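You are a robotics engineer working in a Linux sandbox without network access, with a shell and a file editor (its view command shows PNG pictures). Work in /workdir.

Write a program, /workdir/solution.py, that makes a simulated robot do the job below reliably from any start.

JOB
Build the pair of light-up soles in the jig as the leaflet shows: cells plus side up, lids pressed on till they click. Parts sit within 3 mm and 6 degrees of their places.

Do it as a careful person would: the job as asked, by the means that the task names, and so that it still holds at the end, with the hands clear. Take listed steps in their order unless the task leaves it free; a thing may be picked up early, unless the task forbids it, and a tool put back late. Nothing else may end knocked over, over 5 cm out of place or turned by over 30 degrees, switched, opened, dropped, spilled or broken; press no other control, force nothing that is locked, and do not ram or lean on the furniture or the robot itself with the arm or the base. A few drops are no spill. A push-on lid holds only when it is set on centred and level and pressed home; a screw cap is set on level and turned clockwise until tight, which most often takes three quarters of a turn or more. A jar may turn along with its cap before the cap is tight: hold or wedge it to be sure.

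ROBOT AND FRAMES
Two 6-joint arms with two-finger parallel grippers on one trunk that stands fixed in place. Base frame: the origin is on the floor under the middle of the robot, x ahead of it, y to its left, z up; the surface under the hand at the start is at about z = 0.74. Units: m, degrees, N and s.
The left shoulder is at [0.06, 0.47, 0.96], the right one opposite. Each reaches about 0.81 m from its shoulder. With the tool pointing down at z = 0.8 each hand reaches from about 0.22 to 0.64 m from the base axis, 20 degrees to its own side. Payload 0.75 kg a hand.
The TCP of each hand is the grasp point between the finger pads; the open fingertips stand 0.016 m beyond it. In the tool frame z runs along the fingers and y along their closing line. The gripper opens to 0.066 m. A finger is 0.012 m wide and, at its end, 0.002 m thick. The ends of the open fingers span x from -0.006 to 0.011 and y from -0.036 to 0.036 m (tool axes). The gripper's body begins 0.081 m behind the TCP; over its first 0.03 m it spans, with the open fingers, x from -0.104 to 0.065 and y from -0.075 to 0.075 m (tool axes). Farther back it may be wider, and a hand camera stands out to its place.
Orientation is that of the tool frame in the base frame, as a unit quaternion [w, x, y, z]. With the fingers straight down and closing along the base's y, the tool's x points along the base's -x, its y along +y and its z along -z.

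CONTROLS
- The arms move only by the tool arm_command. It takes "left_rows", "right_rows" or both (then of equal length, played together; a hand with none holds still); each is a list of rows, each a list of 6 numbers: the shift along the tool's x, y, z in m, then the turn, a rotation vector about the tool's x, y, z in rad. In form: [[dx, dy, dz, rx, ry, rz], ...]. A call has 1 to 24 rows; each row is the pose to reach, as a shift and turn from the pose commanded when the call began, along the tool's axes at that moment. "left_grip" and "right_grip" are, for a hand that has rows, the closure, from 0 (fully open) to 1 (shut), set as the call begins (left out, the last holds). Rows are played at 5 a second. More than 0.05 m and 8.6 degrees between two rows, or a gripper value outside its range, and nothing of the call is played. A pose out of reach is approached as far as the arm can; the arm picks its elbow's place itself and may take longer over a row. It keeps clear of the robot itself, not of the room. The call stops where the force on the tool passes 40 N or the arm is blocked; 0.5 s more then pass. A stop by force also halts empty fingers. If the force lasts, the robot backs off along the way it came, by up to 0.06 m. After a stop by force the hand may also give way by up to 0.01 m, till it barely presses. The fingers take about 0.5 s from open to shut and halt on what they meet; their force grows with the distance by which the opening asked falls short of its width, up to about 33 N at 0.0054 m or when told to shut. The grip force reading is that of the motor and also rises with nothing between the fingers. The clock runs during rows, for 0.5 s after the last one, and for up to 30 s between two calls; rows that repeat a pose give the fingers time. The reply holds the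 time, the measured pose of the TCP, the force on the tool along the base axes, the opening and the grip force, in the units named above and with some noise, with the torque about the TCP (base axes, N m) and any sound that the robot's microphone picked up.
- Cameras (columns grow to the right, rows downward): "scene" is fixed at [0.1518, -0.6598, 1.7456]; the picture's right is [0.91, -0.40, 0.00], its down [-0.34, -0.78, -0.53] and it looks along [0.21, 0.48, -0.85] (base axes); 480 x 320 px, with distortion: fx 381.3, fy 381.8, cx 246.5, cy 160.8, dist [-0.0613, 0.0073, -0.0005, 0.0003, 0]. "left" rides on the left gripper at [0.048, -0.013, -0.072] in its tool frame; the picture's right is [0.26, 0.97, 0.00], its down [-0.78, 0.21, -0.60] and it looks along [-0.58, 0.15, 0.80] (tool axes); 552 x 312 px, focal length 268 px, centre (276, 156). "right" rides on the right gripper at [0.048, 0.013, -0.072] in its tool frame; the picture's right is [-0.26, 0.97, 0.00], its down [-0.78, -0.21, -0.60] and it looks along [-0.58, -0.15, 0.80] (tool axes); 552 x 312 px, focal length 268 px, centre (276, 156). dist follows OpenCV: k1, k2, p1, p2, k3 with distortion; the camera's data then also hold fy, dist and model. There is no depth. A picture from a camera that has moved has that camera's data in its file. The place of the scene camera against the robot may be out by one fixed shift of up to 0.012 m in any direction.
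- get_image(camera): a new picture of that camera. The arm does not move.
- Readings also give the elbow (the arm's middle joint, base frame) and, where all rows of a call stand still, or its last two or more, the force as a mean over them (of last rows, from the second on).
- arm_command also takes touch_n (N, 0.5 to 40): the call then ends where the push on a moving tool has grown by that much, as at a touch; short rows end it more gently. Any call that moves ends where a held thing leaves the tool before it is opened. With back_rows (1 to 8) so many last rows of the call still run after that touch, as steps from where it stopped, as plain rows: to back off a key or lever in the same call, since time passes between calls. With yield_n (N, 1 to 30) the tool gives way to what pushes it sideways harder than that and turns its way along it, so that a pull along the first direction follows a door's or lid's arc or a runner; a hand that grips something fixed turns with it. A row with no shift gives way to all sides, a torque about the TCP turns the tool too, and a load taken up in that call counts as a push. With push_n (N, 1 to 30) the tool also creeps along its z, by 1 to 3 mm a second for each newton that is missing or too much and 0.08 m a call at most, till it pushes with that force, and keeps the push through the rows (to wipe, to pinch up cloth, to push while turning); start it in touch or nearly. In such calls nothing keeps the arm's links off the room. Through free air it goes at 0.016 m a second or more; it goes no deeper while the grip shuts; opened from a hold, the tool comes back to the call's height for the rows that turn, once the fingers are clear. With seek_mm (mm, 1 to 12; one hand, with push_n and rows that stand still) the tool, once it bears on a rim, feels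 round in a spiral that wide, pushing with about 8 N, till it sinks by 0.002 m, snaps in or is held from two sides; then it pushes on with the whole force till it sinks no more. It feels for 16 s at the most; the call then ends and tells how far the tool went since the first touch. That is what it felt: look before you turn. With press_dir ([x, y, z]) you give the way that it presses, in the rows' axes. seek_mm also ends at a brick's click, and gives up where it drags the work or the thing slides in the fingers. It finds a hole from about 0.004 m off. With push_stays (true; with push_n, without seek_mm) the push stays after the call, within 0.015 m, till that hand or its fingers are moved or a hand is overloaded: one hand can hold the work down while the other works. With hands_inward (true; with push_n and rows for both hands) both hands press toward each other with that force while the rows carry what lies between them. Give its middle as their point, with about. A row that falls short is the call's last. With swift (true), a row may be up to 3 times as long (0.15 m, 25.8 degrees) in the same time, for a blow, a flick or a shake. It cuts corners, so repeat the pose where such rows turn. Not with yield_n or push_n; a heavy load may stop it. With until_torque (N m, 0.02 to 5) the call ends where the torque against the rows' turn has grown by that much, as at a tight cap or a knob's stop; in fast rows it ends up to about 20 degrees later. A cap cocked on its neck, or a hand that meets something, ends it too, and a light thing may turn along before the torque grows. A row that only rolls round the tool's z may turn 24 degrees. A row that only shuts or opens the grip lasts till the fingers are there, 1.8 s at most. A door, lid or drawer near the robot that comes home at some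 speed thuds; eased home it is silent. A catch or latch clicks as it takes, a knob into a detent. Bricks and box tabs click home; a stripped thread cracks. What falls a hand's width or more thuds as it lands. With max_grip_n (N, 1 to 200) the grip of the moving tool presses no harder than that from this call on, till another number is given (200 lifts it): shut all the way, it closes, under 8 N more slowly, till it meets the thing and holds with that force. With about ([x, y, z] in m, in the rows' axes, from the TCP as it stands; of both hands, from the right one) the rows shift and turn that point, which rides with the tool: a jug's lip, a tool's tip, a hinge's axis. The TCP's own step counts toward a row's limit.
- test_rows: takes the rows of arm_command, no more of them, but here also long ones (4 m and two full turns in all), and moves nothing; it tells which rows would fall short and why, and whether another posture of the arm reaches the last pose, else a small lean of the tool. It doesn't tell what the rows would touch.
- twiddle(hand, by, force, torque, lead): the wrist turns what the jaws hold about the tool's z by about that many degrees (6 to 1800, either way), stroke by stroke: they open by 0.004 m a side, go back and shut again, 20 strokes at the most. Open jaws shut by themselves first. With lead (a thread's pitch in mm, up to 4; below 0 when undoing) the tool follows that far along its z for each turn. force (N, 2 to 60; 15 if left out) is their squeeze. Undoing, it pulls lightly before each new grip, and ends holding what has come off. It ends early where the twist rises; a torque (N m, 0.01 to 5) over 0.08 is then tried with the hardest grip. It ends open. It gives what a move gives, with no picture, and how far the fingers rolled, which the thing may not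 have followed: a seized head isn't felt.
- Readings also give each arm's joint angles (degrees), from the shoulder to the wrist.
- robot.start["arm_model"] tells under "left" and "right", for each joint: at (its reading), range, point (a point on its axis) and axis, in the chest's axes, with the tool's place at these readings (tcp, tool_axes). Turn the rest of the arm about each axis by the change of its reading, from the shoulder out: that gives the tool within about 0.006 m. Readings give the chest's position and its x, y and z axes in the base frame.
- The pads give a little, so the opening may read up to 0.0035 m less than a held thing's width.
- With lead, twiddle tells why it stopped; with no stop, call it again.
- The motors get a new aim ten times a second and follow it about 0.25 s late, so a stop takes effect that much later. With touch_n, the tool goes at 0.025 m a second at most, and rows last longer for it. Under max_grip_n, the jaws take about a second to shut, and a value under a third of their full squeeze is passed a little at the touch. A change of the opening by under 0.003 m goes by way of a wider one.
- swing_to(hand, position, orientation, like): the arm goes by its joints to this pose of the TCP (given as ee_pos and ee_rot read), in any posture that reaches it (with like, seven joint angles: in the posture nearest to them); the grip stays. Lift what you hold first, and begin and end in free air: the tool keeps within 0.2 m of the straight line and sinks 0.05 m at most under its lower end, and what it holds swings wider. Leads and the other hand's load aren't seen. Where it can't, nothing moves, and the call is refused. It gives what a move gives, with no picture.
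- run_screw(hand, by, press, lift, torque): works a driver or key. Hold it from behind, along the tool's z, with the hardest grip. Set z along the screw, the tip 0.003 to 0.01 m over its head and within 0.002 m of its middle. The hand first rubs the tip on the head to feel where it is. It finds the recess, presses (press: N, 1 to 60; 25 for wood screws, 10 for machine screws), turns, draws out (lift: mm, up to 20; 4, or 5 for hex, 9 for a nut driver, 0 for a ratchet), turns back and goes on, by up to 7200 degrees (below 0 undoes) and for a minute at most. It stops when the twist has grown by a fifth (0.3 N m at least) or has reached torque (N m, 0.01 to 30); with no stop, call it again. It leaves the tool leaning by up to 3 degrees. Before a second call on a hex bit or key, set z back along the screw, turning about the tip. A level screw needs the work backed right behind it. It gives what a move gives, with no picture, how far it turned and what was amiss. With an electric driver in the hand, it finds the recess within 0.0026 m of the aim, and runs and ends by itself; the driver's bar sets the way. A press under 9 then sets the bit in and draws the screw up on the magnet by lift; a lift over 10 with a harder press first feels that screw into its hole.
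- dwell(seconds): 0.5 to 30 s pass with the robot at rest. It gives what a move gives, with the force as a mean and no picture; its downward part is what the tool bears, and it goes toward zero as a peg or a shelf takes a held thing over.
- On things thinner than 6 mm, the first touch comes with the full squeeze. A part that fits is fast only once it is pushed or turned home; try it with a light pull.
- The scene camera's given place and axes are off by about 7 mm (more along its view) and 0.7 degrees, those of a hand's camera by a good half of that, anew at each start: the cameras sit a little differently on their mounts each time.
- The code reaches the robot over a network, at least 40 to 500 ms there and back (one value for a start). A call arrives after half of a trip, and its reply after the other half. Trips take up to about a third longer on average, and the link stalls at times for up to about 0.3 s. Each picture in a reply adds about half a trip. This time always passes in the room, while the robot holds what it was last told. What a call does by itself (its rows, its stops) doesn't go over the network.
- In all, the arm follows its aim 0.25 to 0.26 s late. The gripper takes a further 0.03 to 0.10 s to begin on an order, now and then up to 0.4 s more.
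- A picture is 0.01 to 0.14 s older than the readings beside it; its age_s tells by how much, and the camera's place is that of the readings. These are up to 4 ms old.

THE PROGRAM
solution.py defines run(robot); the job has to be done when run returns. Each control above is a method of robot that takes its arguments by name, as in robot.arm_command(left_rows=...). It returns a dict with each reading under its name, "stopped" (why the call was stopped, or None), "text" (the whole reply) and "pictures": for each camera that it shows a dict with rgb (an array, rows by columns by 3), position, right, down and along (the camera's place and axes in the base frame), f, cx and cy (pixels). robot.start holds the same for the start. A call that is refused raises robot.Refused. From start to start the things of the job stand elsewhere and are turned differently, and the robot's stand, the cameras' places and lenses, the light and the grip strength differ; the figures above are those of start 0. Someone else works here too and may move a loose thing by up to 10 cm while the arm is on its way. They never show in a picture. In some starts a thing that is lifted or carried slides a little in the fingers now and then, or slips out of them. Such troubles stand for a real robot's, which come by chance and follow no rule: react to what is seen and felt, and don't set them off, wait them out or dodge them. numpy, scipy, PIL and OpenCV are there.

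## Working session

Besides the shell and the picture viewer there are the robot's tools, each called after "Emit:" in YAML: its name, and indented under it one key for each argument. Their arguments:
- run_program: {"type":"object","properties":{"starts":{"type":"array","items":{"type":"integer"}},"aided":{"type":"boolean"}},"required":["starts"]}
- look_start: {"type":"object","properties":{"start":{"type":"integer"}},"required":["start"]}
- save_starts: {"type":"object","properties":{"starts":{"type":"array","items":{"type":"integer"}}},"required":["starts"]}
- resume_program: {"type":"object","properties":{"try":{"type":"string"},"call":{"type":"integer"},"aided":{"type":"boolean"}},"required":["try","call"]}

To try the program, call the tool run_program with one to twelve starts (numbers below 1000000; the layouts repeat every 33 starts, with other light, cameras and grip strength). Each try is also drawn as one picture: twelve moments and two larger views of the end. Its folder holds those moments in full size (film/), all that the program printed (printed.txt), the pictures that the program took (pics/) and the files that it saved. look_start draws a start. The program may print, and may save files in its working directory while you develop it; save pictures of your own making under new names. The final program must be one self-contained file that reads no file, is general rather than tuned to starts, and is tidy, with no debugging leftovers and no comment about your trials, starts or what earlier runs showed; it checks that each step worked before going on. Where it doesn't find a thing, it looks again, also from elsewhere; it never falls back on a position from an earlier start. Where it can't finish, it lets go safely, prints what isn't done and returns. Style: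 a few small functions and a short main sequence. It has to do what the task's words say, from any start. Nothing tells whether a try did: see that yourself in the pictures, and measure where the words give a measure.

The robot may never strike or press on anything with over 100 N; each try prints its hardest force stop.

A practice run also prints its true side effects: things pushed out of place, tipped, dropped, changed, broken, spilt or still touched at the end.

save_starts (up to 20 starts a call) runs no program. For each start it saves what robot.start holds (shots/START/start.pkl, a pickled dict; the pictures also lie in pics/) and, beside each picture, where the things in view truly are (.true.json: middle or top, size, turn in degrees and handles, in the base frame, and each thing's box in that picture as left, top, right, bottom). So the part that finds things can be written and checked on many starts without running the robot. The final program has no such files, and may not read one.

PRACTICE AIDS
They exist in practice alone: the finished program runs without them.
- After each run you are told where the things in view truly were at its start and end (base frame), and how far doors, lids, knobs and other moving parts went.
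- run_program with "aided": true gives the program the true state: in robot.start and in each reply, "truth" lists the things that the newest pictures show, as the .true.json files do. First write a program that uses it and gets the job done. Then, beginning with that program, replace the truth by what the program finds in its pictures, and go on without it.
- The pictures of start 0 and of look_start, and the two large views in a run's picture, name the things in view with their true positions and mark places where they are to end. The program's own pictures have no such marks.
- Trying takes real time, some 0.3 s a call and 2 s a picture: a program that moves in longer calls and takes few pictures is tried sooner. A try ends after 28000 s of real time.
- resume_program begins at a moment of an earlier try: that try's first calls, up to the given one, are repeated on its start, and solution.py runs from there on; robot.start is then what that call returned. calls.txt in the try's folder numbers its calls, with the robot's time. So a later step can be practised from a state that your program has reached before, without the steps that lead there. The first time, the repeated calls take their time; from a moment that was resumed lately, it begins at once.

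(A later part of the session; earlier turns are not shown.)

```bash
cd /workdir; ls; ls runs | tail -14; cat runs/030_start133/printed.txt; cat runs/030_start142/printed.txt; cat dev/crop.py; cat dev/sheet.py
```

```text
dev
pics
runs
shots
solution.py
start0
v
030_start134
030_start136
030_start138
030_start139
030_start141
030_start142
030_start144
030_start145
030_start147
030_start148
030_start150
fake20
fake21
fake23
Not done: the right lid (no lid is to be found).
import sys,cv2,numpy as np,glob,os,json
# crop.py RUN x y z from to [half_mm] [max] : crops of the program's pictures around a point (mm)
d=glob.glob(f'/workdir/runs/{sys.argv[1]}')[0];p=np.array(list(map(float,sys.argv[2:5])))/1000;lo,hi=int(sys.argv[5]),int(sys.argv[6])
half=float(sys.argv[7])/1000 if len(sys.argv)>7 else .045;mx=int(sys.argv[8]) if len(sys.argv)>8 else 48;L=[];S=170 if mx>20 else 330
for n,f in sorted((int(os.path.basename(f).split('_')[0]),f) for f in glob.glob(d+'/pics/*.png') if 'scene' not in f):
    if not lo<=n<=hi: continue
    j=json.load(open(f[:-3]+'json'));c=np.array([j['right'],j['down'],j['along']])@(p-j['position'])
    if c[2]<.03 or c[2]>.33: continue
    u,v=j['f']*c[:2]/c[2]+[j['cx'],j['cy']];r=j['f']*half/c[2]
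    if not(15<u<537 and 10<v<302): continue
    k=S/2/r;im=cv2.warpAffine(cv2.imread(f),np.array([[k,0,S/2-k*u],[0,k,S/2-k*v]]),(S,S),flags=cv2.INTER_CUBIC)
    if (im.max(2)<55).mean()>.5: continue
    cv2.putText(im,os.path.basename(f)[:-4],(2,12),0,.45,(0,255,0),1);L.append(im)
if len(L)>mx: L=[L[i] for i in np.linspace(0,len(L)-1,mx).round().astype(int)]
cols=8 if mx>20 else 4;print(len(L))
while len(L)%cols:L.append(L[0]*0)
cv2.imwrite('/workdir/v/a.png',np.vstack([np.hstack(L[i:i+cols]) for i in range(0,len(L),cols)]))
import sys,cv2,numpy as np,glob,os
# sheet.py RUN cols scale a-b|n ... : the program's own pictures by number
d=glob.glob(f'/workdir/runs/{sys.argv[1]}')[0];cols=int(sys.argv[2]);sc=float(sys.argv[3])
have=sorted((int(os.path.basename(f).split('_')[0]),f) for f in glob.glob(d+'/pics/*.png') if 'scene' not in f);N=[]
for a in sys.argv[4:]:
    if a.startswith('last'): N+=have[-int(a[4:]):];continue
    lo,hi=(a.split('-')*2)[:2];N+=[h for h in have if int(lo)<=h[0]<=int(hi)]
L=[]
for n,f in N:
    im=cv2.resize(cv2.imread(f),None,fx=sc,fy=sc,interpolation=cv2.INTER_AREA if sc<1 else cv2.INTER_CUBIC);cv2.putText(im,os.path.basename(f)[:-4],(2,12),0,.45,(0,255,255),1);L.append(im)
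while len(L)%cols:L.append(L[0]*0)
cv2.imwrite('/workdir/v/a.png',np.vstack([np.hstack(L[i:i+cols]) for i in range(0,len(L),cols)]));print(len(N))
```

```bash
cd /workdir; cat dev/src/f_job.py
```

```text
# ---------------------------------------------------------------- finding the parts

ORDER = ("outsole", "midsole", "ball cushion", "toe cushion", "shank", "heel light", "cell", "lid")
# These lie in shallow pockets, which a jolt may take them out of.
SHALLOW = ("ball cushion", "toe cushion", "shank")
SOUGHT = ("jig", "cell rest", "outsole", "midsole", "ball cushion", "toe cushion", "heel light", "shank", "lid")
ASKEW = np.r_[3, 3, 3, rad([9, 9, 4])]
ON_REST = np.r_[1.5, 1.5, LYING[2:]]
FALLEN = np.r_[8, 8, 10, rad([12, 12, 12])]
SURVEY = [(310, 500), (300, 270), (290, 50), (450, 30), (470, 270), (480, 510), (650, 500), (650, 280), (620, 80)]
SPOTS = at_height(np.mgrid[230:731:50, -600:601:50].reshape(2, -1).T, TABLE)


class Job:
    def __init__(self, robot):
        self.robot, self.world = robot, World()
        self.room = Room(self.world)
        self.arms = {side: Arm(robot, self.room, side) for side in (1, -1)}
        self.outer_first = sorted(self.arms.values(), key=lambda arm: -arm.side * arm.T[1, 3])
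        self.busy, self.undone = None, {}

    @property
    def jig(self):
        return max(self.world.all("jig"), key=lambda t: t.score)

    def use(self, side):
        """Gives the bench to one arm."""
        if self.busy not in (None, self.arms[side]):
            self.busy.travel(self.busy.home)
        self.busy = self.arms[side]
        return self.busy

    def scan(self, view):
        for kind in SOUGHT:
            self.world.notice(view, kind)
        for shank in self.loose("shank", 1):
            dark_sided = self.world.all("midsole") + self.world.all("heel light")
            if not shank.askew and any(t.covers(shank.T, 0) for t in dark_sided):
                self.world.things.remove(shank)
        self.room.note(view)

    def glances(self, points, distance):
        """Pictures of one place after another, each from another side than the last."""
        views = []
        for point in points:
            arm = self.viewer(point)
            T, cost = arm.viewpoint(point, distance, 0, views)
            if cost < np.inf:
                arm.travel(T, OPEN)
                views = [self.look(arm)]
                yield views[0]

    def sweep(self, shown):
        """Scans the bench, each picture aimed at the spot that has been shown least."""
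        def least_shown():
            spot = SPOTS[shown.argmin()]
            shown[norm(SPOTS - spot, axis=1) < 60] += 0.5
            return spot

        for view in self.glances((least_shown() for _ in range(30)), 280):
            self.scan(view)
            shown += view.takes_in(SPOTS)
            yield view

    def survey(self):
        shown = norm(SPOTS - SPOTS.mean(0), axis=1) / 2000
        for arm in self.outer_first:
            arm.travel(arm.home, OPEN)
        for side in (1, -1):
            arm, shots = self.use(side), []
            for x, y in SURVEY:
                T, cost = arm.viewpoint(np.array([x, y * side, TABLE]), 300)
                if cost < np.inf:
                    arm.travel(T)
                    shots.append(arm.picture())
            arm.mount = fit_mount([View(p, arm.mount, OPEN) for p, _ in shots], arm.mount, OPEN)
            log('MOUNT', fit_mount.quality, deg(twist(inv(given_mount(side)) @ arm.mount)))  #DEV
            for shot in shots[3:] + shots[2::-1]:
                self.scan(view := arm.view(*shot))
                shown += view.takes_in(SPOTS)
        log('SURVEY', ''.join(f'{len(self.world.all(k))}' for k in SOUGHT))  #DEV
        for count, _ in enumerate(self.sweep(shown), 1):
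            if count >= 4 and all(len(self.world.all(kind)) >= 2 - (kind == "jig") for kind in SOUGHT):
                break
        if not self.world.all("jig"):
            raise Trouble("no jig is to be found")
        for rest in self.world.all("cell rest"):
            self.world.put(Thing("cell", 1), raised(rest.T, REST_HEIGHT), ON_REST)
        log('SURVEY', ''.join(f'{len(self.world.all(k))}' for k in SOUGHT))  #DEV

    def seat_for(self, kind, side):
        """The thing that a part goes into, and the part's pose in its frame."""
        if kind == "outsole":
            return self.jig, pose((*JIG_POCKET * [side, 1], 7.9))
        if kind in POCKETS:
            base, local = "midsole", pose((*np.multiply(POCKETS[kind][0], [side, 1]), 12.2 * (kind != "heel light")))
        else:
            base, height = {"midsole": ("outsole", 4.1), "cell": ("heel light", 9), "lid": ("heel light", 13)}[kind]
            local = pose(height * Z)
        if not self.fitted(base, side):
            raise Trouble(f"the {base} must go in first")
        return self.fitted(base, side)[0], local

    def fitted(self, kind, side):
        return [t for t in self.world.all(kind) if t.fitted and t.side == side]

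    def loose(self, kind, side):
        return [t for t in self.world.all(kind) if not t.seat and (t.side == side or kind not in HANDED)]

    def viewer(self, point):
        """Gives the bench to the arm that sees a point best."""
        costs = {side: arm.viewpoint(point, 200)[1] + (arm is not self.busy) for side, arm in self.arms.items()}
        return self.use(min(costs, key=costs.get))

    def look(self, arm):
        """A picture, which is also tied to the jig and to what lies in it."""
        view = arm.look()
        covered = [t.seat for t in self.world.all("midsole") if t is not arm.load]
        for thing in self.world.things:
            if thing.kind in ("jig", "cell rest") or thing.fitted and thing.shape.holes and thing not in covered:
                if not self.world.observe(view, thing, enough=0.18) and thing.fitted:
                    self.world.find_again(view, thing)
        return view

    def triangulate(self, thing, starts, doubt):
        """Finds from three sides how a part lies near one of these poses, the first being the likeliest."""
        self.world.put(thing, starts[0], doubt)
        arm, views = self.viewer(thing.top), []
        for _ in range(3):
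            T, cost = arm.viewpoint(thing.top, 135 + thing.shape.radius, 0.55, views)
            if cost < np.inf:
                arm.travel(T, OPEN)
                views.append(self.look(arm))
        fits, reaches = [], np.geomspace(2.5 * doubt[2], 2, 5)
        for T in starts if views else []:
            looks = [(view, view.camera, self.world.hidden(view, thing, T)) for view in views]
            d, _, share, count = fit(looks, thing.shape, T, np.diag(doubt ** 2), None, thing.foot, reaches)
            T = T @ untwist(d)
            colour = np.median([coloured(view, thing.kind, thing.shape, T) for view in views])
            fits.append((share * (count > 0.5 * len(thing.shape.rim) and colour > 0.5) - 0.04 * bool(fits), T))
            if len(fits) == 1: log('colour', thing.kind, colour)  #DEV
        share, T = max(fits, key=lambda f: f[0], default=(0, starts[0]))
        note('inspect', thing.kind, thing.side, starts, [(v.n, v.camera, v.arm.mount, v.arm.width) for v in views], thing.seat and thing.goal, truth_of(thing))  #DEV
        log('inspect', thing.kind, np.array([f[0] * 10 for f in fits]), deg(twist(inv(starts[0]) @ T)), 'proud', thing.seat and thing.proud(T), truth_of(thing))  #DEV
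        self.world.put(thing, T, ASKEW / 2)
        return share > 0.6

    def plus_up(self, cell):
        """Looks for the plus on a cell."""
        seen = False
        for view in self.glances([cell.top] * 3, 140):
            if cell.seat or self.world.observe(view, cell):
                seen = True
                log('PLUS', plus_contrast(view, cell), truth_of(cell))  #DEV
                if plus_contrast(view, cell) > 0.12:
                    return True
        if not seen:
            raise Lost
        return False

    def examine(self, thing):
        """Finds how a part lies that has turned up again, or drops it from the list. Tells whether it is there."""
        T, askew, thing.askew = thing.T, thing.askew, True
        leans = raised(T, 5) @ spin(at_height(circle(2), 0), min(0.4, 15 / thing.shape.radius))
        if not self.triangulate(thing, [T, raised(T, 8), raised(T, -8), *leans], FALLEN / 2):
            self.world.things.remove(thing)
            return False
        flat = norm(thing.T[2, :2]) < min(0.15, 3 / thing.shape.radius)
        if flat and not askew and abs(thing.T[2, 3] - T[2, 3]) < 2.5:
            thing.askew = False
            self.world.put(thing, level(thing.T, T[2, 3]), np.r_[2, 2, ON_REST[2:]])
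        return True

    def fallen(self, view, kind):
        """Enters a part that lies unknown on top of something, if there is one."""
        for _, side, T in list(self.world.sightings(view, kind, TABLE + 22, FALLEN)):
            thing = Thing(kind, side)
            thing.T, thing.askew = T, True
            unknown = all(norm((t.T - T)[:2, 3]) > 12 for t in self.world.all(kind))
            if unknown and any(t.covers(T, thing.shape.radius + 5) for t in self.world.things) and self.examine(thing):
                return

    def cells(self, view):
        """Enters the cells that a picture shows on the mat, on a rest or fallen at its foot."""
        self.world.notice(view, "cell")
        places = [(REST_HEIGHT * Z, ON_REST)] + [(p, ASKEW) for d in (32, 44, 56) for p in at_height(circle(d)[::4], 2)]
        for rest in self.world.all("cell rest"):
            if view.takes_in(rest.T[None, :3, 3])[0]:
                fits = [self.world.trial(view, SHAPES[1]["cell"], rest.T @ pose(p), doubt) for p, doubt in places]
                best = np.argmax([share * (count > 25) + 0.2 * (i == 0) for i, (_, share, count) in enumerate(fits)])
                T, share, _ = fits[best]
                if share > 0.6 and all(norm((t.T - T)[:2, 3]) > 15 for t in self.world.all("cell")):
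                    self.world.put(cell := Thing("cell", 1), T, places[best][1])
                    cell.askew = best > 0

    def search(self, kind, side, near):
        """Looks for a part that is missing, from the place where it was last known outward."""
        known = set(self.loose(kind, side))
        for view in self.sweep(norm(SPOTS[:, :2] - near[:2, 3], axis=1) / 200):
            if kind == "cell":
                self.cells(view)
            if not [thing for thing in set(self.loose(kind, side)) - known if self.examine(thing)]:
                self.fallen(view, kind)
            if set(self.loose(kind, side)) - known:
                return
        if not self.loose(kind, side):
            raise Trouble(f"no {kind} is to be found")

    # ------------------------------------------------------------ carrying the parts

    def hold_on(self, view, thing, grasp):
        """A part's pose in the fingers, which may have pushed or turned it. Unseen, it counts as centred by them."""
        for by in (2, 6):
            self.world.loosen(thing, by)
            if self.world.observe(view, thing):
                return inv(view.hand) @ thing.T
        hold = inv(view.hand) @ thing.T
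        return pose(-(hold @ grasp.T)[1, 3] * Y) @ hold

    def sight(self, arm, thing):
        """Looks whether a part still lies where the hand is making for."""
        view, planned, side = self.look(arm), thing.T, thing.side
        if "cushion" in thing.kind and not thing.askew:
            self.world.notice(view, thing.kind)
        change = twist(inv(planned) @ thing.T)
        moved = thing.side != side or norm(change[:3]) > 15 or norm(change[3:]) > 0.3
        if moved or not self.world.observe(view, thing):
            raise Lost

    def straddle(self, arm, thing, grasp):
        """Lowers the open fingers round a part, and once more if they come to rest amiss."""
        allowance, on_mat = np.zeros(3), thing.top[2] - DEPTHS[thing.kind] < TABLE
        for tries in range(6):
            self.sight(arm, thing)
            arm.glide(pose(allowance) @ thing.T @ grasp.T, free=False)
            miss = ((arm.T - thing.T @ grasp.T) @ [3, 0, 16, 1])[:3]
            log('miss', miss @ arm.T[:3, :3], miss[2])  #DEV
            if on_mat:
                miss[2] -= np.clip(miss[2], 0, 1.7)
            if abs(miss[2]) < 1.3 + tries / 4 and abs(miss @ arm.T[:3, 0]) < 2.5:
                return
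            allowance -= 0.6 * np.clip(miss, -6, [6, 6, 3 - 2.5 * (miss[2] > DEPTHS[thing.kind] - 1 > 3)])
            allowance[2] = max(allowance[2], -2 if on_mat else -4.5)
            self.world.loosen(thing, 1)
            arm.rise(26)

    def pick(self, thing, leg):
        """Takes hold of a part and lifts it. Returns the arm."""
        arm, grasp = self.use(leg.side), leg.grasp
        thing.tried.append(leg)
        arm.travel(raised(thing.T @ grasp.T, 28) @ pose(-35 * Z), grasp.opening)
        if arm.meets_itself(raised(thing.T @ grasp.T, -6)):
            log('BARRED')  #DEV
            thing.tried.append(leg)
            raise Lost
        self.sight(arm, thing)
        arm.glide(raised(thing.T @ grasp.T, 28))
        self.straddle(arm, thing, grasp)
        arm.grip(0, 15 if thing.kind == "cell" else 200)
        view = self.look(arm)
        log('width', arm.width, grasp.width, truth_of(thing))  #DEV
        if abs(arm.width - grasp.width) > 2 + grasp.width / 10:
            arm.grip(grasp.opening)
            thing.tried.append(leg)
            raise Lost
        arm.hold = arm.grasped = self.hold_on(view, thing, grasp)
        arm.load, thing.askew = thing, False
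        arm.rise(55)
        arm.look()
        return arm

    def let_go(self, arm, T, doubt):
        thing, arm.load = arm.load, None
        arm.grip(arm.width + (5 if thing.kind == "cell" else 8))
        self.world.put(thing, T, doubt)
        arm.rise(55)

    def set_down(self, arm, spot):
        arm.travel(raised(spot, 55) @ inv(arm.hold))
        for height in (22, -1):
            self.look(arm)
            tips = carry(spot @ inv(arm.hold), skin(arm.width))[:, 2].min()
            arm.glide(raised(spot, max(height, TABLE - tips)) @ inv(arm.hold), free=height > 0)
        self.let_go(arm, level(arm.T @ arm.hold, spot[2, 3]), np.r_[2, 2, LYING[2:5], 0.06])

    def free_spot(self, arm):
        """The handiest spot of the mat for the held part."""
        spots = self.room.free_spots(arm.load, 20)
        poses = raised(spots, 2) @ inv(arm.grasped)
        costs = strain(self.world, arm.side, self.room.heights(arm.load), poses, arm.width + 8, 4)
        return spots[np.argmin(costs + norm((poses - arm.T)[:, :3, 3], axis=1) / 200 + spots[:, 2, 3] / 5)]

    def unload(self, arm):
        """Lets go, low over the mat, of a part whose place in the fingers isn't known."""
        with suppress(Lost):
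            if not arm.empty():
                T = raised(self.free_spot(arm), 2) @ inv(arm.grasped)
                arm.travel(raised(T, 55))
                arm.glide(T, free=False)
        arm.load = None
        arm.grip(arm.width + 12)

    def put_on_rest(self, cell):
        """Takes a cell toward a free rest, where slanting fingers can reach round it. Tells whether it could."""
        others = [t for t in self.world.all("cell") if t is not cell]
        for rest in sorted(self.world.all("cell rest"), key=lambda rest: norm(rest.top - cell.top)):
            with suppress(Trouble):
                if not any(rest.covers(t.T) for t in others):
                    leg = route(self.room, cell, raised(rest.T, REST_HEIGHT))
                    log('LEG rest', leg.side, leg.last, np.degrees(np.arcsin(leg.grasp.T[2, 0])), leg.target[:3, 3])  #DEV
                    self.set_down(self.pick(cell, leg), leg.target)
                    cell.tried.pop()
                    return True
        return False

    def turn_over(self, cell):
        """Stands a cell on its edge, drags it past upright and lets it fall on its other face."""
        if cell.T[2, 3] < TABLE + 5 and self.put_on_rest(cell):
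            return
        leg = somersault(self.room, cell)
        log('TURN', leg.side, np.degrees(np.arcsin(leg.grasp.T[2, 0])), leg.target[:3, 3])  #DEV
        arm = self.pick(cell, leg)
        T, ahead = leg.target @ inv(arm.hold), leg.target[:3, 2] * [1, 1, 0]
        arm.travel(raised(T, 55))
        for height in (22, -1.5):
            arm.glide(raised(T, height), free=height > 0)
        arm.trace([pose(step * ahead - (1 + 0.4 * step) * Z) @ T for step in (5, 10, 15)], [4, 4, 4])
        self.let_go(arm, level(pose(13 * ahead) @ leg.target, TABLE), LYING)
        raise Lost

    def descend(self, arm, thing, local, allowance=(0, 0, 0)):
        """Brings the held part down to a pose that is given against its home, looking on the way."""
        arm.travel(raised(thing.goal @ local, 55) @ inv(arm.hold))
        self.look(arm)
        arm.glide(raised(thing.goal @ local, 24) @ inv(arm.hold))
        self.look(arm)
        arm.glide(pose(allowance) @ thing.goal @ local @ inv(arm.hold), free=False)

    def hook_in(self, arm, thing, attempt, allowance):
        """Dips a corner of the held part into the seat and draws it against the walls.

        Then lays the part level, if the arm can. Tells whether it did.
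        """
        depth, heights = thing.depth, self.room.heights(thing)

        def hand(shift, local=np.eye(4)):
            return thing.goal @ pose(shift) @ local @ inv(arm.hold)

        def cost(way):
            T = hand(depth * Z, tipped(thing, way))
            fingers = carry(T, skin(arm.width))[:, 2].min() - thing.seat.top[2]
            reach = norm(carry(T, 16 * Z[None]) - carry(thing.goal, thing.shape.radius * way[None]))
            awkward = strain(self.world, arm.side, heights, T[None], arm.width, 20)[0]
            return awkward + max(0, 4 - fingers) / 2 + reach / 80

        ways = sorted(leads(thing), key=cost)
        if cost(ways[0]) == np.inf:
            raise Lost
        way = ways[attempt % 2] if cost(ways[1]) < cost(ways[0]) + 1 else ways[0]
        self.descend(arm, thing, pose((depth - 4.5) * Z - 3 * way) @ tipped(thing, way))
        log('hook', way, deg(twist(inv(thing.goal) @ arm.T @ arm.hold)))  #DEV
        poses = [hand(3 * way + (depth - 5.5) * Z, tipped(thing, way))]
        levelled = joint_margin(self.world.joints(arm.side, hand(0 * Z))) > 0
        if levelled:
            floor = min(depth - 4.5, arm.room_to_sink()) - 3
            poses += [hand(2 * way + (depth - 6) * Z), hand(0.5 * way + floor * Z)]
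        drawn = pose(allowance + 1.5 * ("cushion" in thing.kind) * thing.goal[:3, :3] @ way)
        arm.trace(drawn @ np.array(poses + [raised(poses[-1], -0.5)]), [5, 8, 4, 2])
        self.stirred(thing)
        return levelled

    def insert(self, arm, thing):
        """Works the held part into its seat, or sets a thin one over it, to drop in. Tells whether that went well."""
        allowance, self.world.click = np.zeros(3), False
        for attempt in range(4):
            levelled = thing.kind in LEADS and self.hook_in(arm, thing, attempt, allowance)
            if thing.kind not in LEADS:
                self.descend(arm, thing, pose((arm.room_to_sink() - 1) * Z), allowance)
            if self.clicked(thing):
                return True
            self.look(arm)
            T = arm.T @ arm.hold
            sunk = np.clip(thing.depth - thing.proud(T), 0, 3) * levelled
            leeway = (1.3 + 0.4 * attempt) * (1.3 if thing.kind == "cell" else 1) + sunk
            ok = thing.astray(T) < leeway and not ("sole" in thing.kind and levelled and sunk < 2)  #DEV
            log('TRIAL', thing.kind, 'OK' if ok else 'no', 'proud %.1f depth %.1f lift %.1f' % (thing.proud(T), thing.depth, arm.room_to_sink()), deg(twist(inv(thing.goal) @ T)), truth_of(thing), '' if levelled else 'unlevelled')  #DEV
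            if thing.astray(T) < leeway and not ("sole" in thing.kind and levelled and sunk < 2):
                return True
            allowance[:2] -= (0.7 if levelled else 0.5) * np.clip((T - thing.goal)[:2, 3], -4, 4)
            arm.rise(thing.depth + 45)
        return False

    def carry_on(self, thing, seat, local):
        """Takes a part along the next leg of its way: to a stop on the mat, or into its seat."""
        self.room.settle(self.jig)
        if thing.kind == "cell" and not thing.askew and not (self.plus_up(thing) and not flipper(thing)):  #DEV
            return self.turn_over(thing)  #DEV
        #FINAL if thing.kind == "cell" and not thing.askew and not self.plus_up(thing):
        #FINAL     return self.turn_over(thing)
        leg = route(self.room, thing, seat.T @ local)
        log('LEG', thing.kind, thing.side, leg.side, leg.last, leg.grasp.width, np.degrees(np.arcsin(leg.grasp.T[2, 0])), leg.target[:3, 3], 'cost', route.why[0])  #DEV
        arm = self.pick(thing, leg)
        if not leg.last:
            self.set_down(arm, leg.target)
            thing.tried.pop()
            return
        thing.seat, thing.local = seat, local @ spin(Z, yaw_of(inv(seat.T @ local) @ leg.target))
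        if mischief(self, arm, thing): return  #DEV
        try:
            went_in = self.insert(arm, thing)
        except Lost:
            if not (went_in := thing.astray(arm.T @ arm.hold) < 25 and arm.empty()):
                raise
        if went_in:
            self.let_go(arm, thing.goal, ASKEW)
            return self.stirred(thing)
        thing.seat = None
        thing.tried.append(leg)
        self.set_down(arm, self.free_spot(arm))

    # ------------------------------------------------------------ seeing a part home

    def stirred(self, thing):
        for t in thing.stack()[1:-1]:
            self.world.loosen(t, 0.5)

    def clicked(self, thing):
        return thing.kind == "lid" and self.world.click

    def inspect(self, thing):
        """Finds how a part lies at its seat: home, on top, twisted, with one side on the rim, or as it last did."""
        rim, starts = at_height(thing.shape.rim, 0), [pose(), pose(thing.depth * Z), inv(thing.goal) @ thing.T]
        starts += [pose(thing.depth * Z, turn / thing.shape.radius * Z) for turn in (-6, 6)]
        for way in at_height(circle(4) / 2, 0):
            low, length = rim[np.argmin(rim @ way)], np.ptp(rim @ way)
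            for lift in (0, thing.depth / 3)[:1 + (thing.depth > 12)]:
                lean = spin(np.cross(way, Z), min(thing.depth / length, 0.45))
                starts.append(pose(low + 2 * way + lift * Z) @ lean @ pose(-low))
        if not self.triangulate(thing, thing.goal @ np.array(starts), ASKEW * 0.6):
            raise Lost

    def fingertips(self, point, angles):
        """The handiest arm and pose for touching a point with the shut fingers."""
        poses, leans = hands_at(point, angles)
        heights = self.room.heights()
        costs = {side: leans + strain(self.world, side, heights, poses, 0, 30) + 0.4 * (arm is not self.busy)
                 for side, arm in self.arms.items()}
        side = min(costs, key=lambda s: costs[s].min())
        if costs[side].min() == np.inf:
            raise Trouble("a place is out of reach")
        return self.use(side), poses[costs[side].argmin()]

    def touch(self, arm, thing, T):
        """Brings the shut fingers down to a pose that is given against a thing's seat."""
        local = inv(thing.goal) @ T
        arm.travel(raised(T, 55), 0)
        for height in (24, 0):
            self.look(arm)
            arm.glide(raised(thing.goal @ local, height), free=height > 0)
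        return thing.goal @ local

    def nudge(self, thing, extra):
        """Pushes the side of a part that rides on the rim of its seat inward."""
        outline = carry(inv(thing.goal) @ thing.T, at_height(thing.shape.rim, 0))
        outward = normals(thing.shape.rim)
        over = np.sum((outline[:, :2] - thing.shape.rim) * outward, 1)
        i = np.argmax(gaussian_filter1d(over + 0.5 * outline[:, 2], 2, mode="wrap"))
        way = thing.goal[:3, :2] @ outward[i]
        edge = carry(thing.T, at_height(thing.shape.rim[i:i + 1], thing.shape.height))[0]
        floor = max(t.top[2] for t in thing.stack()[1:])
        point = np.r_[edge[:2], floor + np.clip((edge[2] - floor) / 4, 0.5, 3)]
        arm, T = self.fingertips(point, np.arctan2(way[1], way[0]) + rad([-30, 0, 30]))
        body = carry(T, np.linspace(skin(0), np.roll(skin(0), -4, 0), 8)[:, np.r_[0:4, 12:16]].reshape(-1, 3))
        front = np.max((edge - body[body[:, 2] < edge[2] + 1]) @ way, initial=2)
        T = self.touch(arm, thing, pose((front + 3.5) * way) @ T)
        end = pose(-(6 + extra + np.clip(over[i], 1, 5)) * way) @ T
        arm.trace([end, pose(-0.5 * way) @ end, raised(pose(4 * way) @ end, 4)], [8, 2, 3])
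        log('NUDGE', thing.kind, way, over[i], front, extra)  #DEV
        arm.rise(45)
        self.stirred(thing)

    def press(self, lid):
        """Presses the middle of a lid ever harder, till it clicks."""
        arm, T = self.fingertips(lid.top, rad(np.arange(0, 180, 20)))
        T = self.touch(arm, lid, T)
        start = arm.aim - arm.joints(T)
        for depth in range(5, 40, 5):
            reply = arm.play([start + arm.joints(raised(T, ahead - depth)) for ahead in (2, 0, 0)])
            log('press', depth, werr(arm.T, T), reply[arm.name + '_wrist_force'])  #DEV
            hard = reply["stopped"] or reply[arm.name + "_wrist_force"][2] > 27
            if self.clicked(lid) or hard or norm((arm.T - T)[:2, 3]) > 6:
                break
        arm.trace([raised(T, 1), raised(T, 45)], [4, 3])
        self.stirred(lid)

    def settle(self, thing):
        """Checks a part that was let go at its seat and helps it home. Tells whether it is.

        The microphone can miss a click, so a lid also counts as home if it lies right down after a firm press.
        """
        extra, before, thing.fitted = 0, np.inf, False
        allowed = {"cell": thing.depth - 2, "lid": -3}.get(thing.kind, min(thing.depth / 2, 3))
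        for attempt in range(6):
            if not self.clicked(thing):
                self.inspect(thing)
            astray, proud = thing.astray(thing.T), thing.proud(thing.T)
            extra, before = extra + 3 * (proud > before - 1), proud
            if self.clicked(thing) or -3 < proud < allowed and astray < 3:
                play = np.r_[0.6, 0.6, LYING[2:5], 0.6 / thing.shape.radius]
                self.world.put(thing, level(thing.T, thing.goal[2, 3]), play)
                thing.fitted = True
                return True
            if thing.kind == "lid" and (astray < 3 if proud < 2.3 else astray < 2 and attempt % 2 == 0):
                self.press(thing)
                allowed = 1 if allowed < 0 else 2.3
            elif astray > 7 or attempt == 5 or extra > 9:
                break
            else:
                self.nudge(thing, extra)
        thing.seat, thing.askew = None, True
        return False

    def install(self, kind, side):
        """Brings one part home, whatever becomes of it on the way. One that is in already is checked anew."""
        seat, local = self.seat_for(kind, side)
        thing, tried = next(iter(self.fitted(kind, side)), None), []
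        if kind == "lid" and not self.fitted("cell", side):
            raise Trouble("the cell must go in first")
        for _ in range(20):
            if thing is None:
                if not self.loose(kind, side):
                    self.search(kind, side, self.jig.T)
                thing = max(self.loose(kind, side), key=lambda t: (t.askew, t.T[1, 3] * side))
                thing.side, thing.tried = side, tried
                home = thing.nearest(seat.T @ local)
                if norm((thing.T - home)[:2, 3]) < 7 and thing.T[:3, 0] @ home[:3, 0] > 0.95:
                    thing.seat, thing.local = seat, inv(seat.T) @ home
            try:
                if not thing.seat:
                    self.carry_on(thing, seat, local)
                if thing.seat and self.settle(thing):
                    break
            except Lost:
                log('LOST', kind, truth_of(thing))  #DEV
                near = thing.T
                if self.busy.load:
                    self.unload(self.busy)
                    near = self.busy.T
                self.world.things.remove(thing)
                thing = None
                self.search(kind, side, near)
            except Trouble:
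                if thing.seat or len(self.loose(kind, side)) < 2:
                    raise
                self.world.things.remove(thing)
                thing = None
        else:
            raise Trouble(f"the {kind} won't go in")
        if kind == "cell" and not self.plus_up(thing):
            raise Trouble("the cell shows no plus")

    def clear(self):
        """Puts down what a hand still holds and takes the hands away from the work."""
        for arm in sorted(self.arms.values(), key=lambda arm: arm is not self.busy):
            with suppress(Trouble, ValueError, self.robot.Refused):
                if arm.load:
                    self.unload(arm)
                arm.travel(arm.home, OPEN)

    def withdraw(self):
        """Takes the hands back to where they began, high over the bench."""
        self.clear()
        for arm in reversed(self.outer_first):
            with suppress(self.robot.Refused):
                arm.travel(self.world.hand(arm.side, arm.first))

    def attempt(self, name, step, *args):
        """Does one step. If it can't be finished, lets go and notes why."""
        self.undone.pop(name, None)
        try:
            step(*args)
        except (Trouble, Lost, ValueError, self.robot.Refused) as trouble:
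            self.undone[name] = str(trouble) or "the part was lost from sight"
            self.clear()


def run(robot):
    job = Job(robot)
    job.attempt("the whole job", job.survey)
    if not job.undone:
        for kind in ORDER + SHALLOW:
            job.attempt(f"the left {kind}", job.install, kind, 1)
            job.attempt(f"the right {kind}", job.install, kind, -1)
    job.withdraw()
    for name, reason in job.undone.items():
        print(f"Not done: {name} ({reason}).")
```

```bash
cd /workdir; python3 dev/crop.py 030_start142 523 76 772 0 5000 55 48; ls runs/030_start142/pics | tail -3
```

```text
48
995_right.png
997_right.json
997_right.png
```

View /workdir/v/a.png

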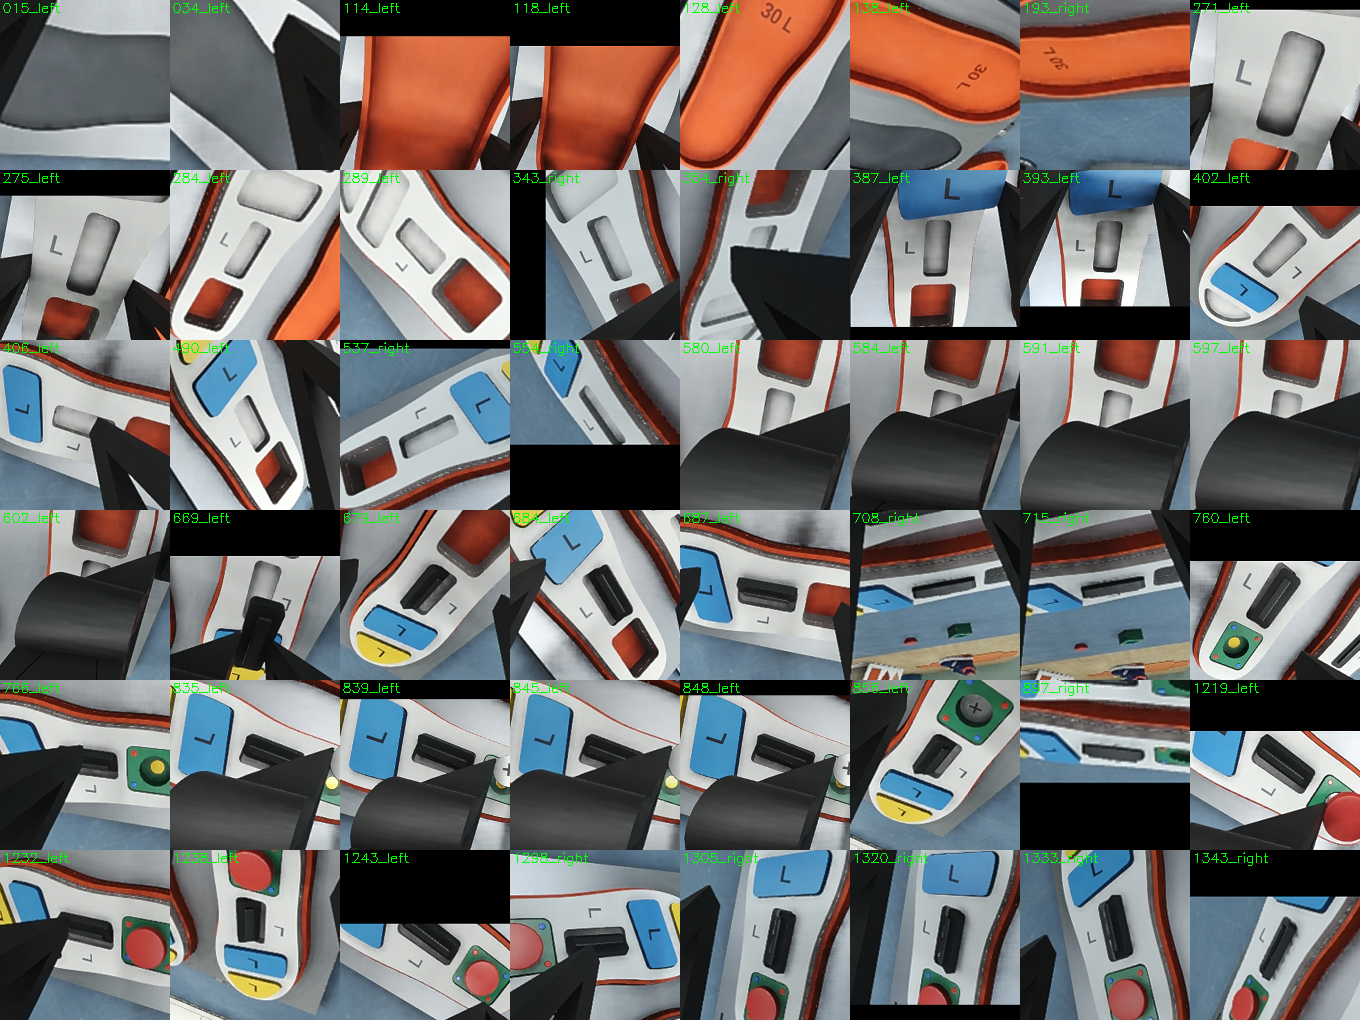

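```bash
cd /workdir; python3 dev/crop.py 030_start142 523 76 772 665 700 30 16; cp v/a.png v/b.png; python3 dev/crop.py 030_start142 523 76 772 1290 1350 30 16; cat dev/src/a_base.py
```

```text
12
12
"""Builds the pair of light-up soles in the jig.

The hand cameras find the parts by their outlines, and the same pictures calibrate the arms.
Lengths are in mm, angles in radians unless named degrees, poses are 4 x 4 matrices.
"""
from collections import namedtuple
from contextlib import suppress
from functools import cache

import cv2
import numpy as np
from scipy.interpolate import CubicSpline
from scipy.ndimage import gaussian_filter1d
from scipy.spatial import cKDTree
from scipy.spatial.transform import Rotation

TABLE = 740.0
Y, Z = np.eye(3)[1:]
norm, rad = np.linalg.norm, np.radians


class Trouble(Exception):
    """A step that can't be carried through."""


class Lost(Exception):
    """A part is not where it was taken to be."""


# ---------------------------------------------------------------- poses

def pose(shift=(0, 0, 0), turn=(0, 0, 0)):
    shift, turn = np.broadcast_arrays(np.array(shift, float), np.array(turn, float))
    T = np.zeros(shift.shape[:-1] + (4, 4))
    T[..., :3, :3] = Rotation.from_rotvec(turn.reshape(-1, 3).copy()).as_matrix().reshape(T[..., :3, :3].shape)
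    T[..., :3, 3], T[..., 3, 3] = shift, 1
    return T


def spin(axis, angle):
    return pose(turn=np.multiply.outer(angle, axis))


def inv(T):
    return np.linalg.inv(T)


def twist(T):
    return np.r_[T[:3, 3], Rotation.from_matrix(T[:3, :3]).as_rotvec()]


def untwist(d):
    return pose(d[:3], d[3:])


def carry(T, points):
    return points @ np.swapaxes(T[..., :3, :3], -1, -2) + T[..., None, :3, 3]


def adjoint(T):
    """Takes a small twist in the frame T to the frame in which T is given."""
    R = T[:3, :3]
    return np.block([[R, np.cross(T[:3, 3], R.T).T], [0 * R, R]])


def yaw_of(T):
    return np.arctan2(T[1, 0], T[0, 0])


def level(T, z):
    return pose((T[0, 3], T[1, 3], z), yaw_of(T) * Z)


def raised(T, height):
    return pose(np.multiply.outer(height, Z)) @ T


def at_height(curve, z):
    return np.c_[curve, np.broadcast_to(z, len(curve))]


# ---------------------------------------------------------------- the parts' drawings

def normals(curve):
    t = np.roll(curve, -1, 0) - np.roll(curve, 1, 0)
    return np.c_[t[:, 1], -t[:, 0]] / np.maximum(norm(t, axis=1), 1e-9)[:, None]


def evenly(curve, step=1.5):
    ring = np.vstack([curve, curve[:1]])
    s = np.r_[0, np.cumsum(norm(np.diff(ring, axis=0), axis=1))]
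    at = np.linspace(0, s[-1], max(8, int(s[-1] / step)), endpoint=False)
    return np.c_[np.interp(at, s, ring[:, 0]), np.interp(at, s, ring[:, 1])]


def spline(knots, step=1.5):
    ring = np.array(knots + knots[:1])
    s = np.r_[0, np.cumsum(norm(np.diff(ring, axis=0), axis=1))]
    return evenly(CubicSpline(s, ring, bc_type="periodic")(np.linspace(0, s[-1], 900, endpoint=False)), step)


def rounded(width, length, radius, step=1.5):
    a = (np.arange(120) + 0.5) * np.pi / 60
    way = np.c_[np.cos(a), np.sin(a)]
    return evenly(radius * way + np.sign(way) * [width / 2 - radius, length / 2 - radius], step)


def circle(diameter):
    return rounded(diameter, diameter, diameter / 2)


def grown(curve, by):
    return curve + by * normals(curve)


# Outlines of the left sole: x to the right, y toward the toe.
SOLE = spline([(-11.8, 88.2), (-27, 69.1), (-35.5, 30.9), (-29.1, -23.6), (-26.9, -57.3), (-20.2, -83.7),
               (-15.3, -88.6), (17.1, -88), (26.8, -60.9), (26.6, -21.9), (28.3, -1.7), (32.7, 19.1), (22.6, 83.3),
               (12.2, 91.9)], 3)
POCKETS = {
    "toe cushion": ((-0.1, 68.2), spline([
        (24.8, -6.6), (25, -3.3), (24.3, -1), (7.7, 18.1), (-8.9, 13.8), (-20.2, -0.3), (-24.6, -11.1), (-25.1, -14),
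        (-23, -17.7), (-19.3, -18.4), (-17.2, -18), (20.1, -9.7), (22, -9.1)])),
    "ball cushion": ((-0.3, 30.4), spline([
        (25.8, 17.4), (22.7, 19), (19.9, 18.7), (9.1, 16.3), (-20.3, 9.7), (-25.9, 7.2), (-27.1, 1.9), (-27.2, -1.6),
        (-26.6, -12.1), (-24.9, -17.6), (-21.9, -18.9), (-18.7, -18.5), (20.9, -9.7), (23.1, -9), (25.1, -7.3),
        (26.1, -3.7), (27.2, 11.9)])),
    "shank": ((0.3, -13), rounded(17.6, 41.4, 4.1)),
    "heel light": ((0.45, -59), rounded(32.3, 38.3, 4.9)),
}
JIG_POCKET = np.array([-52.2, -0.25])
GAP = 0.8
LETTERS = {1: [[(-2.9, 4.6), (-2.9, -4.3), (3.4, -4.3)]],
           -1: [[(-3, -4.3), (-3, 3.8), (1.5, 3.8), (2.9, 1.9), (1.5, -0.3), (-3, -0.3)], [(0.3, -0.3), (3, -4.3)]]}


class Shape:
    """A part as a prism, with the edges that a camera sees. The tint grows from the surroundings to the part."""

    def __init__(self, rim, height, tint, holes=(), foot=0.0, side=1):
        def mirrored(curve):
            return (curve * [side, 1])[::side]

        self.rim, self.height, self.tint, self.foot = mirrored(rim), height, np.array(tint, float), foot
        self.holes, self.dark = [mirrored(hole) for hole in holes], max(tint) < 0
        edges = [(self.rim, height, 1, 0), (self.rim, foot, 1, 1)] + [(hole, height, -1, 2) for hole in self.holes]
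        self.points = np.vstack([at_height(curve, z) for curve, z, _, _ in edges])
        self.normals = np.vstack([at_height(sign * normals(curve), 0) for curve, _, sign, _ in edges])
        self.group = np.concatenate([np.full(len(curve), group) for curve, _, _, group in edges])
        self.hull = self.points[self.group < 2][::3]
        self.radius = norm(self.rim, axis=1).max()
        self.step = norm(self.rim[1] - self.rim[0])


def drawings(side):
    inlay = {kind: grown(curve, -GAP) for kind, (_, curve) in POCKETS.items()}
    tray = grown(SOLE, 4.74) + JIG_POCKET
    parts = {
        "jig": (rounded(223.5, 229.5, 0.3, 4), 12.8, (1, 0.3, 0), [tray, (tray * [-1, 1])[::-1]]),
        "outsole": (grown(SOLE, 3.74), 14, (1, 0, -0.8), [grown(SOLE, 0.83)]),
        "midsole": (SOLE, 18.05, (1, 1, 1), [curve + at for at, curve in POCKETS.values()]),
        "toe cushion": (inlay["toe cushion"], 9, (1, 1, -2)),
        "ball cushion": (inlay["ball cushion"], 9, (-1.3, 0, 1)),
        "shank": (inlay["shank"], 5.5, (-1, -1, -1)),
        "heel light": (grown(inlay["heel light"], 0.1), 16.5, (-1, 2, -0.8), [circle(21.55)]),
        "lid": (circle(25.3), 9.2, (2, -1, -1), (), 3.8),
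        "cell": (circle(19.8), 3.1, (0, 0, 0)),
        "cell rest": (circle(39.3), 3.3, (0, 0, 0)),
    }
    return {kind: Shape(*args, side=side) for kind, args in parts.items()}


SHAPES = {side: drawings(side) for side in (1, -1)}
HANDED = ("outsole", "midsole", "toe cushion", "ball cushion")
ROUND = ("cell", "cell rest", "lid")
REST_HEIGHT = 16.0

# ---------------------------------------------------------------- the arm and its hand

UPPER, FORE, WRIST, CRANK = 305.8, 300.0, 199.7, rad(11.22)
# The joints' ranges for planning, and for commands.
LOW, HIGH = rad([-170, -100, 27, -168, 12, -168]), rad([170, 69.4, 170, 168, 121, 168])
ENDS = rad([[-174, -103, 15, -174, 2, -174], [174, 69.8, 177, 174, 125.5, 174]])
OPEN = 66.0
# A finger's outline at its tip: x, distance outward from the pad's edge, z.
FINGER_EDGE = np.array([(13.8, 14.3, -12.6), (8.3, 0.3, 16.7), (-1.7, -0.1, 15.7), (-11.9, 2.7, -12.6)])
FINGER_PIECES = [np.array([(8.3, 0.3, 16.7), (-1.7, -0.1, 15.7), (18, 24, -33), (18, 4.5, -33), (-26, 6.5, -52)]),
                 np.array([(x, y, z) for x, z in ((18, -29), (23, -36), (24, -45), (-20, -45)) for y in (4.5, 27)] +
                          [(x, y, z) for x, z in ((17, -62), (-30, -80)) for y in (7, 45)])]


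def finger(points, sign, width):
    return np.c_[points[:, 0], sign * (width / 2 + points[:, 1]), points[:, 2]]


def shoulder(side):
    return np.array([60, 470 * side, 960.0])


def forward(side, q):
    q = np.moveaxis(q, -1, 0)
    T = pose(shoulder(side)) @ spin(Z, q[0]) @ spin(Y, q[1] + CRANK) @ pose(UPPER * Z) @ spin(Y, q[2] - CRANK)
    return T @ pose(FORE * Z) @ spin(Z, q[3]) @ spin(Y, q[4]) @ spin(Z, q[5]) @ pose(WRIST * Z)


def inverse(side, T):
    w = T[..., :3, 3] - WRIST * T[..., :3, 2] - shoulder(side)
    d = np.minimum(norm(w, axis=-1), UPPER + FORE - 0.01)
    heading = np.arctan2(w[..., 1], w[..., 0])
    upper = np.arctan2(norm(w[..., :2], axis=-1), w[..., 2])
    upper = upper - np.arccos(np.clip((UPPER ** 2 + d * d - FORE ** 2) / (2 * UPPER * d), -1, 1))
    bend = np.arccos(np.clip((d * d - UPPER ** 2 - FORE ** 2) / (2 * UPPER * FORE), -1, 1))
    M = spin(Y, -upper - bend) @ spin(Z, -heading) @ T
    return np.stack([heading, upper - CRANK, bend + CRANK, np.arctan2(M[..., 1, 2], M[..., 0, 2]),
                     np.arccos(np.clip(M[..., 2, 2], -1, 1)), np.arctan2(M[..., 2, 1], -M[..., 2, 0])], -1)


def joint_margin(q):
    return np.minimum(q - LOW, HIGH - q).min(-1)


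def picture_pose(picture):
    T = pose(1000 * np.array(picture["position"]))
    T[:3, :3] = Rotation.from_matrix(np.array([picture[k] for k in ("right", "down", "along")]).T).as_matrix()
    return T


def tool_pose(reply, name):
    w, x, y, z = reply[name + "_ee_rot"]
    return pose(1000 * np.array(reply[name + "_ee_pos"]), Rotation.from_quat([x, y, z, w]).as_rotvec())


def given_mount(side):
    right, along = np.array([0.257 * side, 0.9665, 0]), np.array([-0.576, 0.153 * side, 0.803])
    position = (0.048, -0.013 * side, -0.072)
    return picture_pose(dict(position=position, right=right, down=np.cross(along, right), along=along))
```

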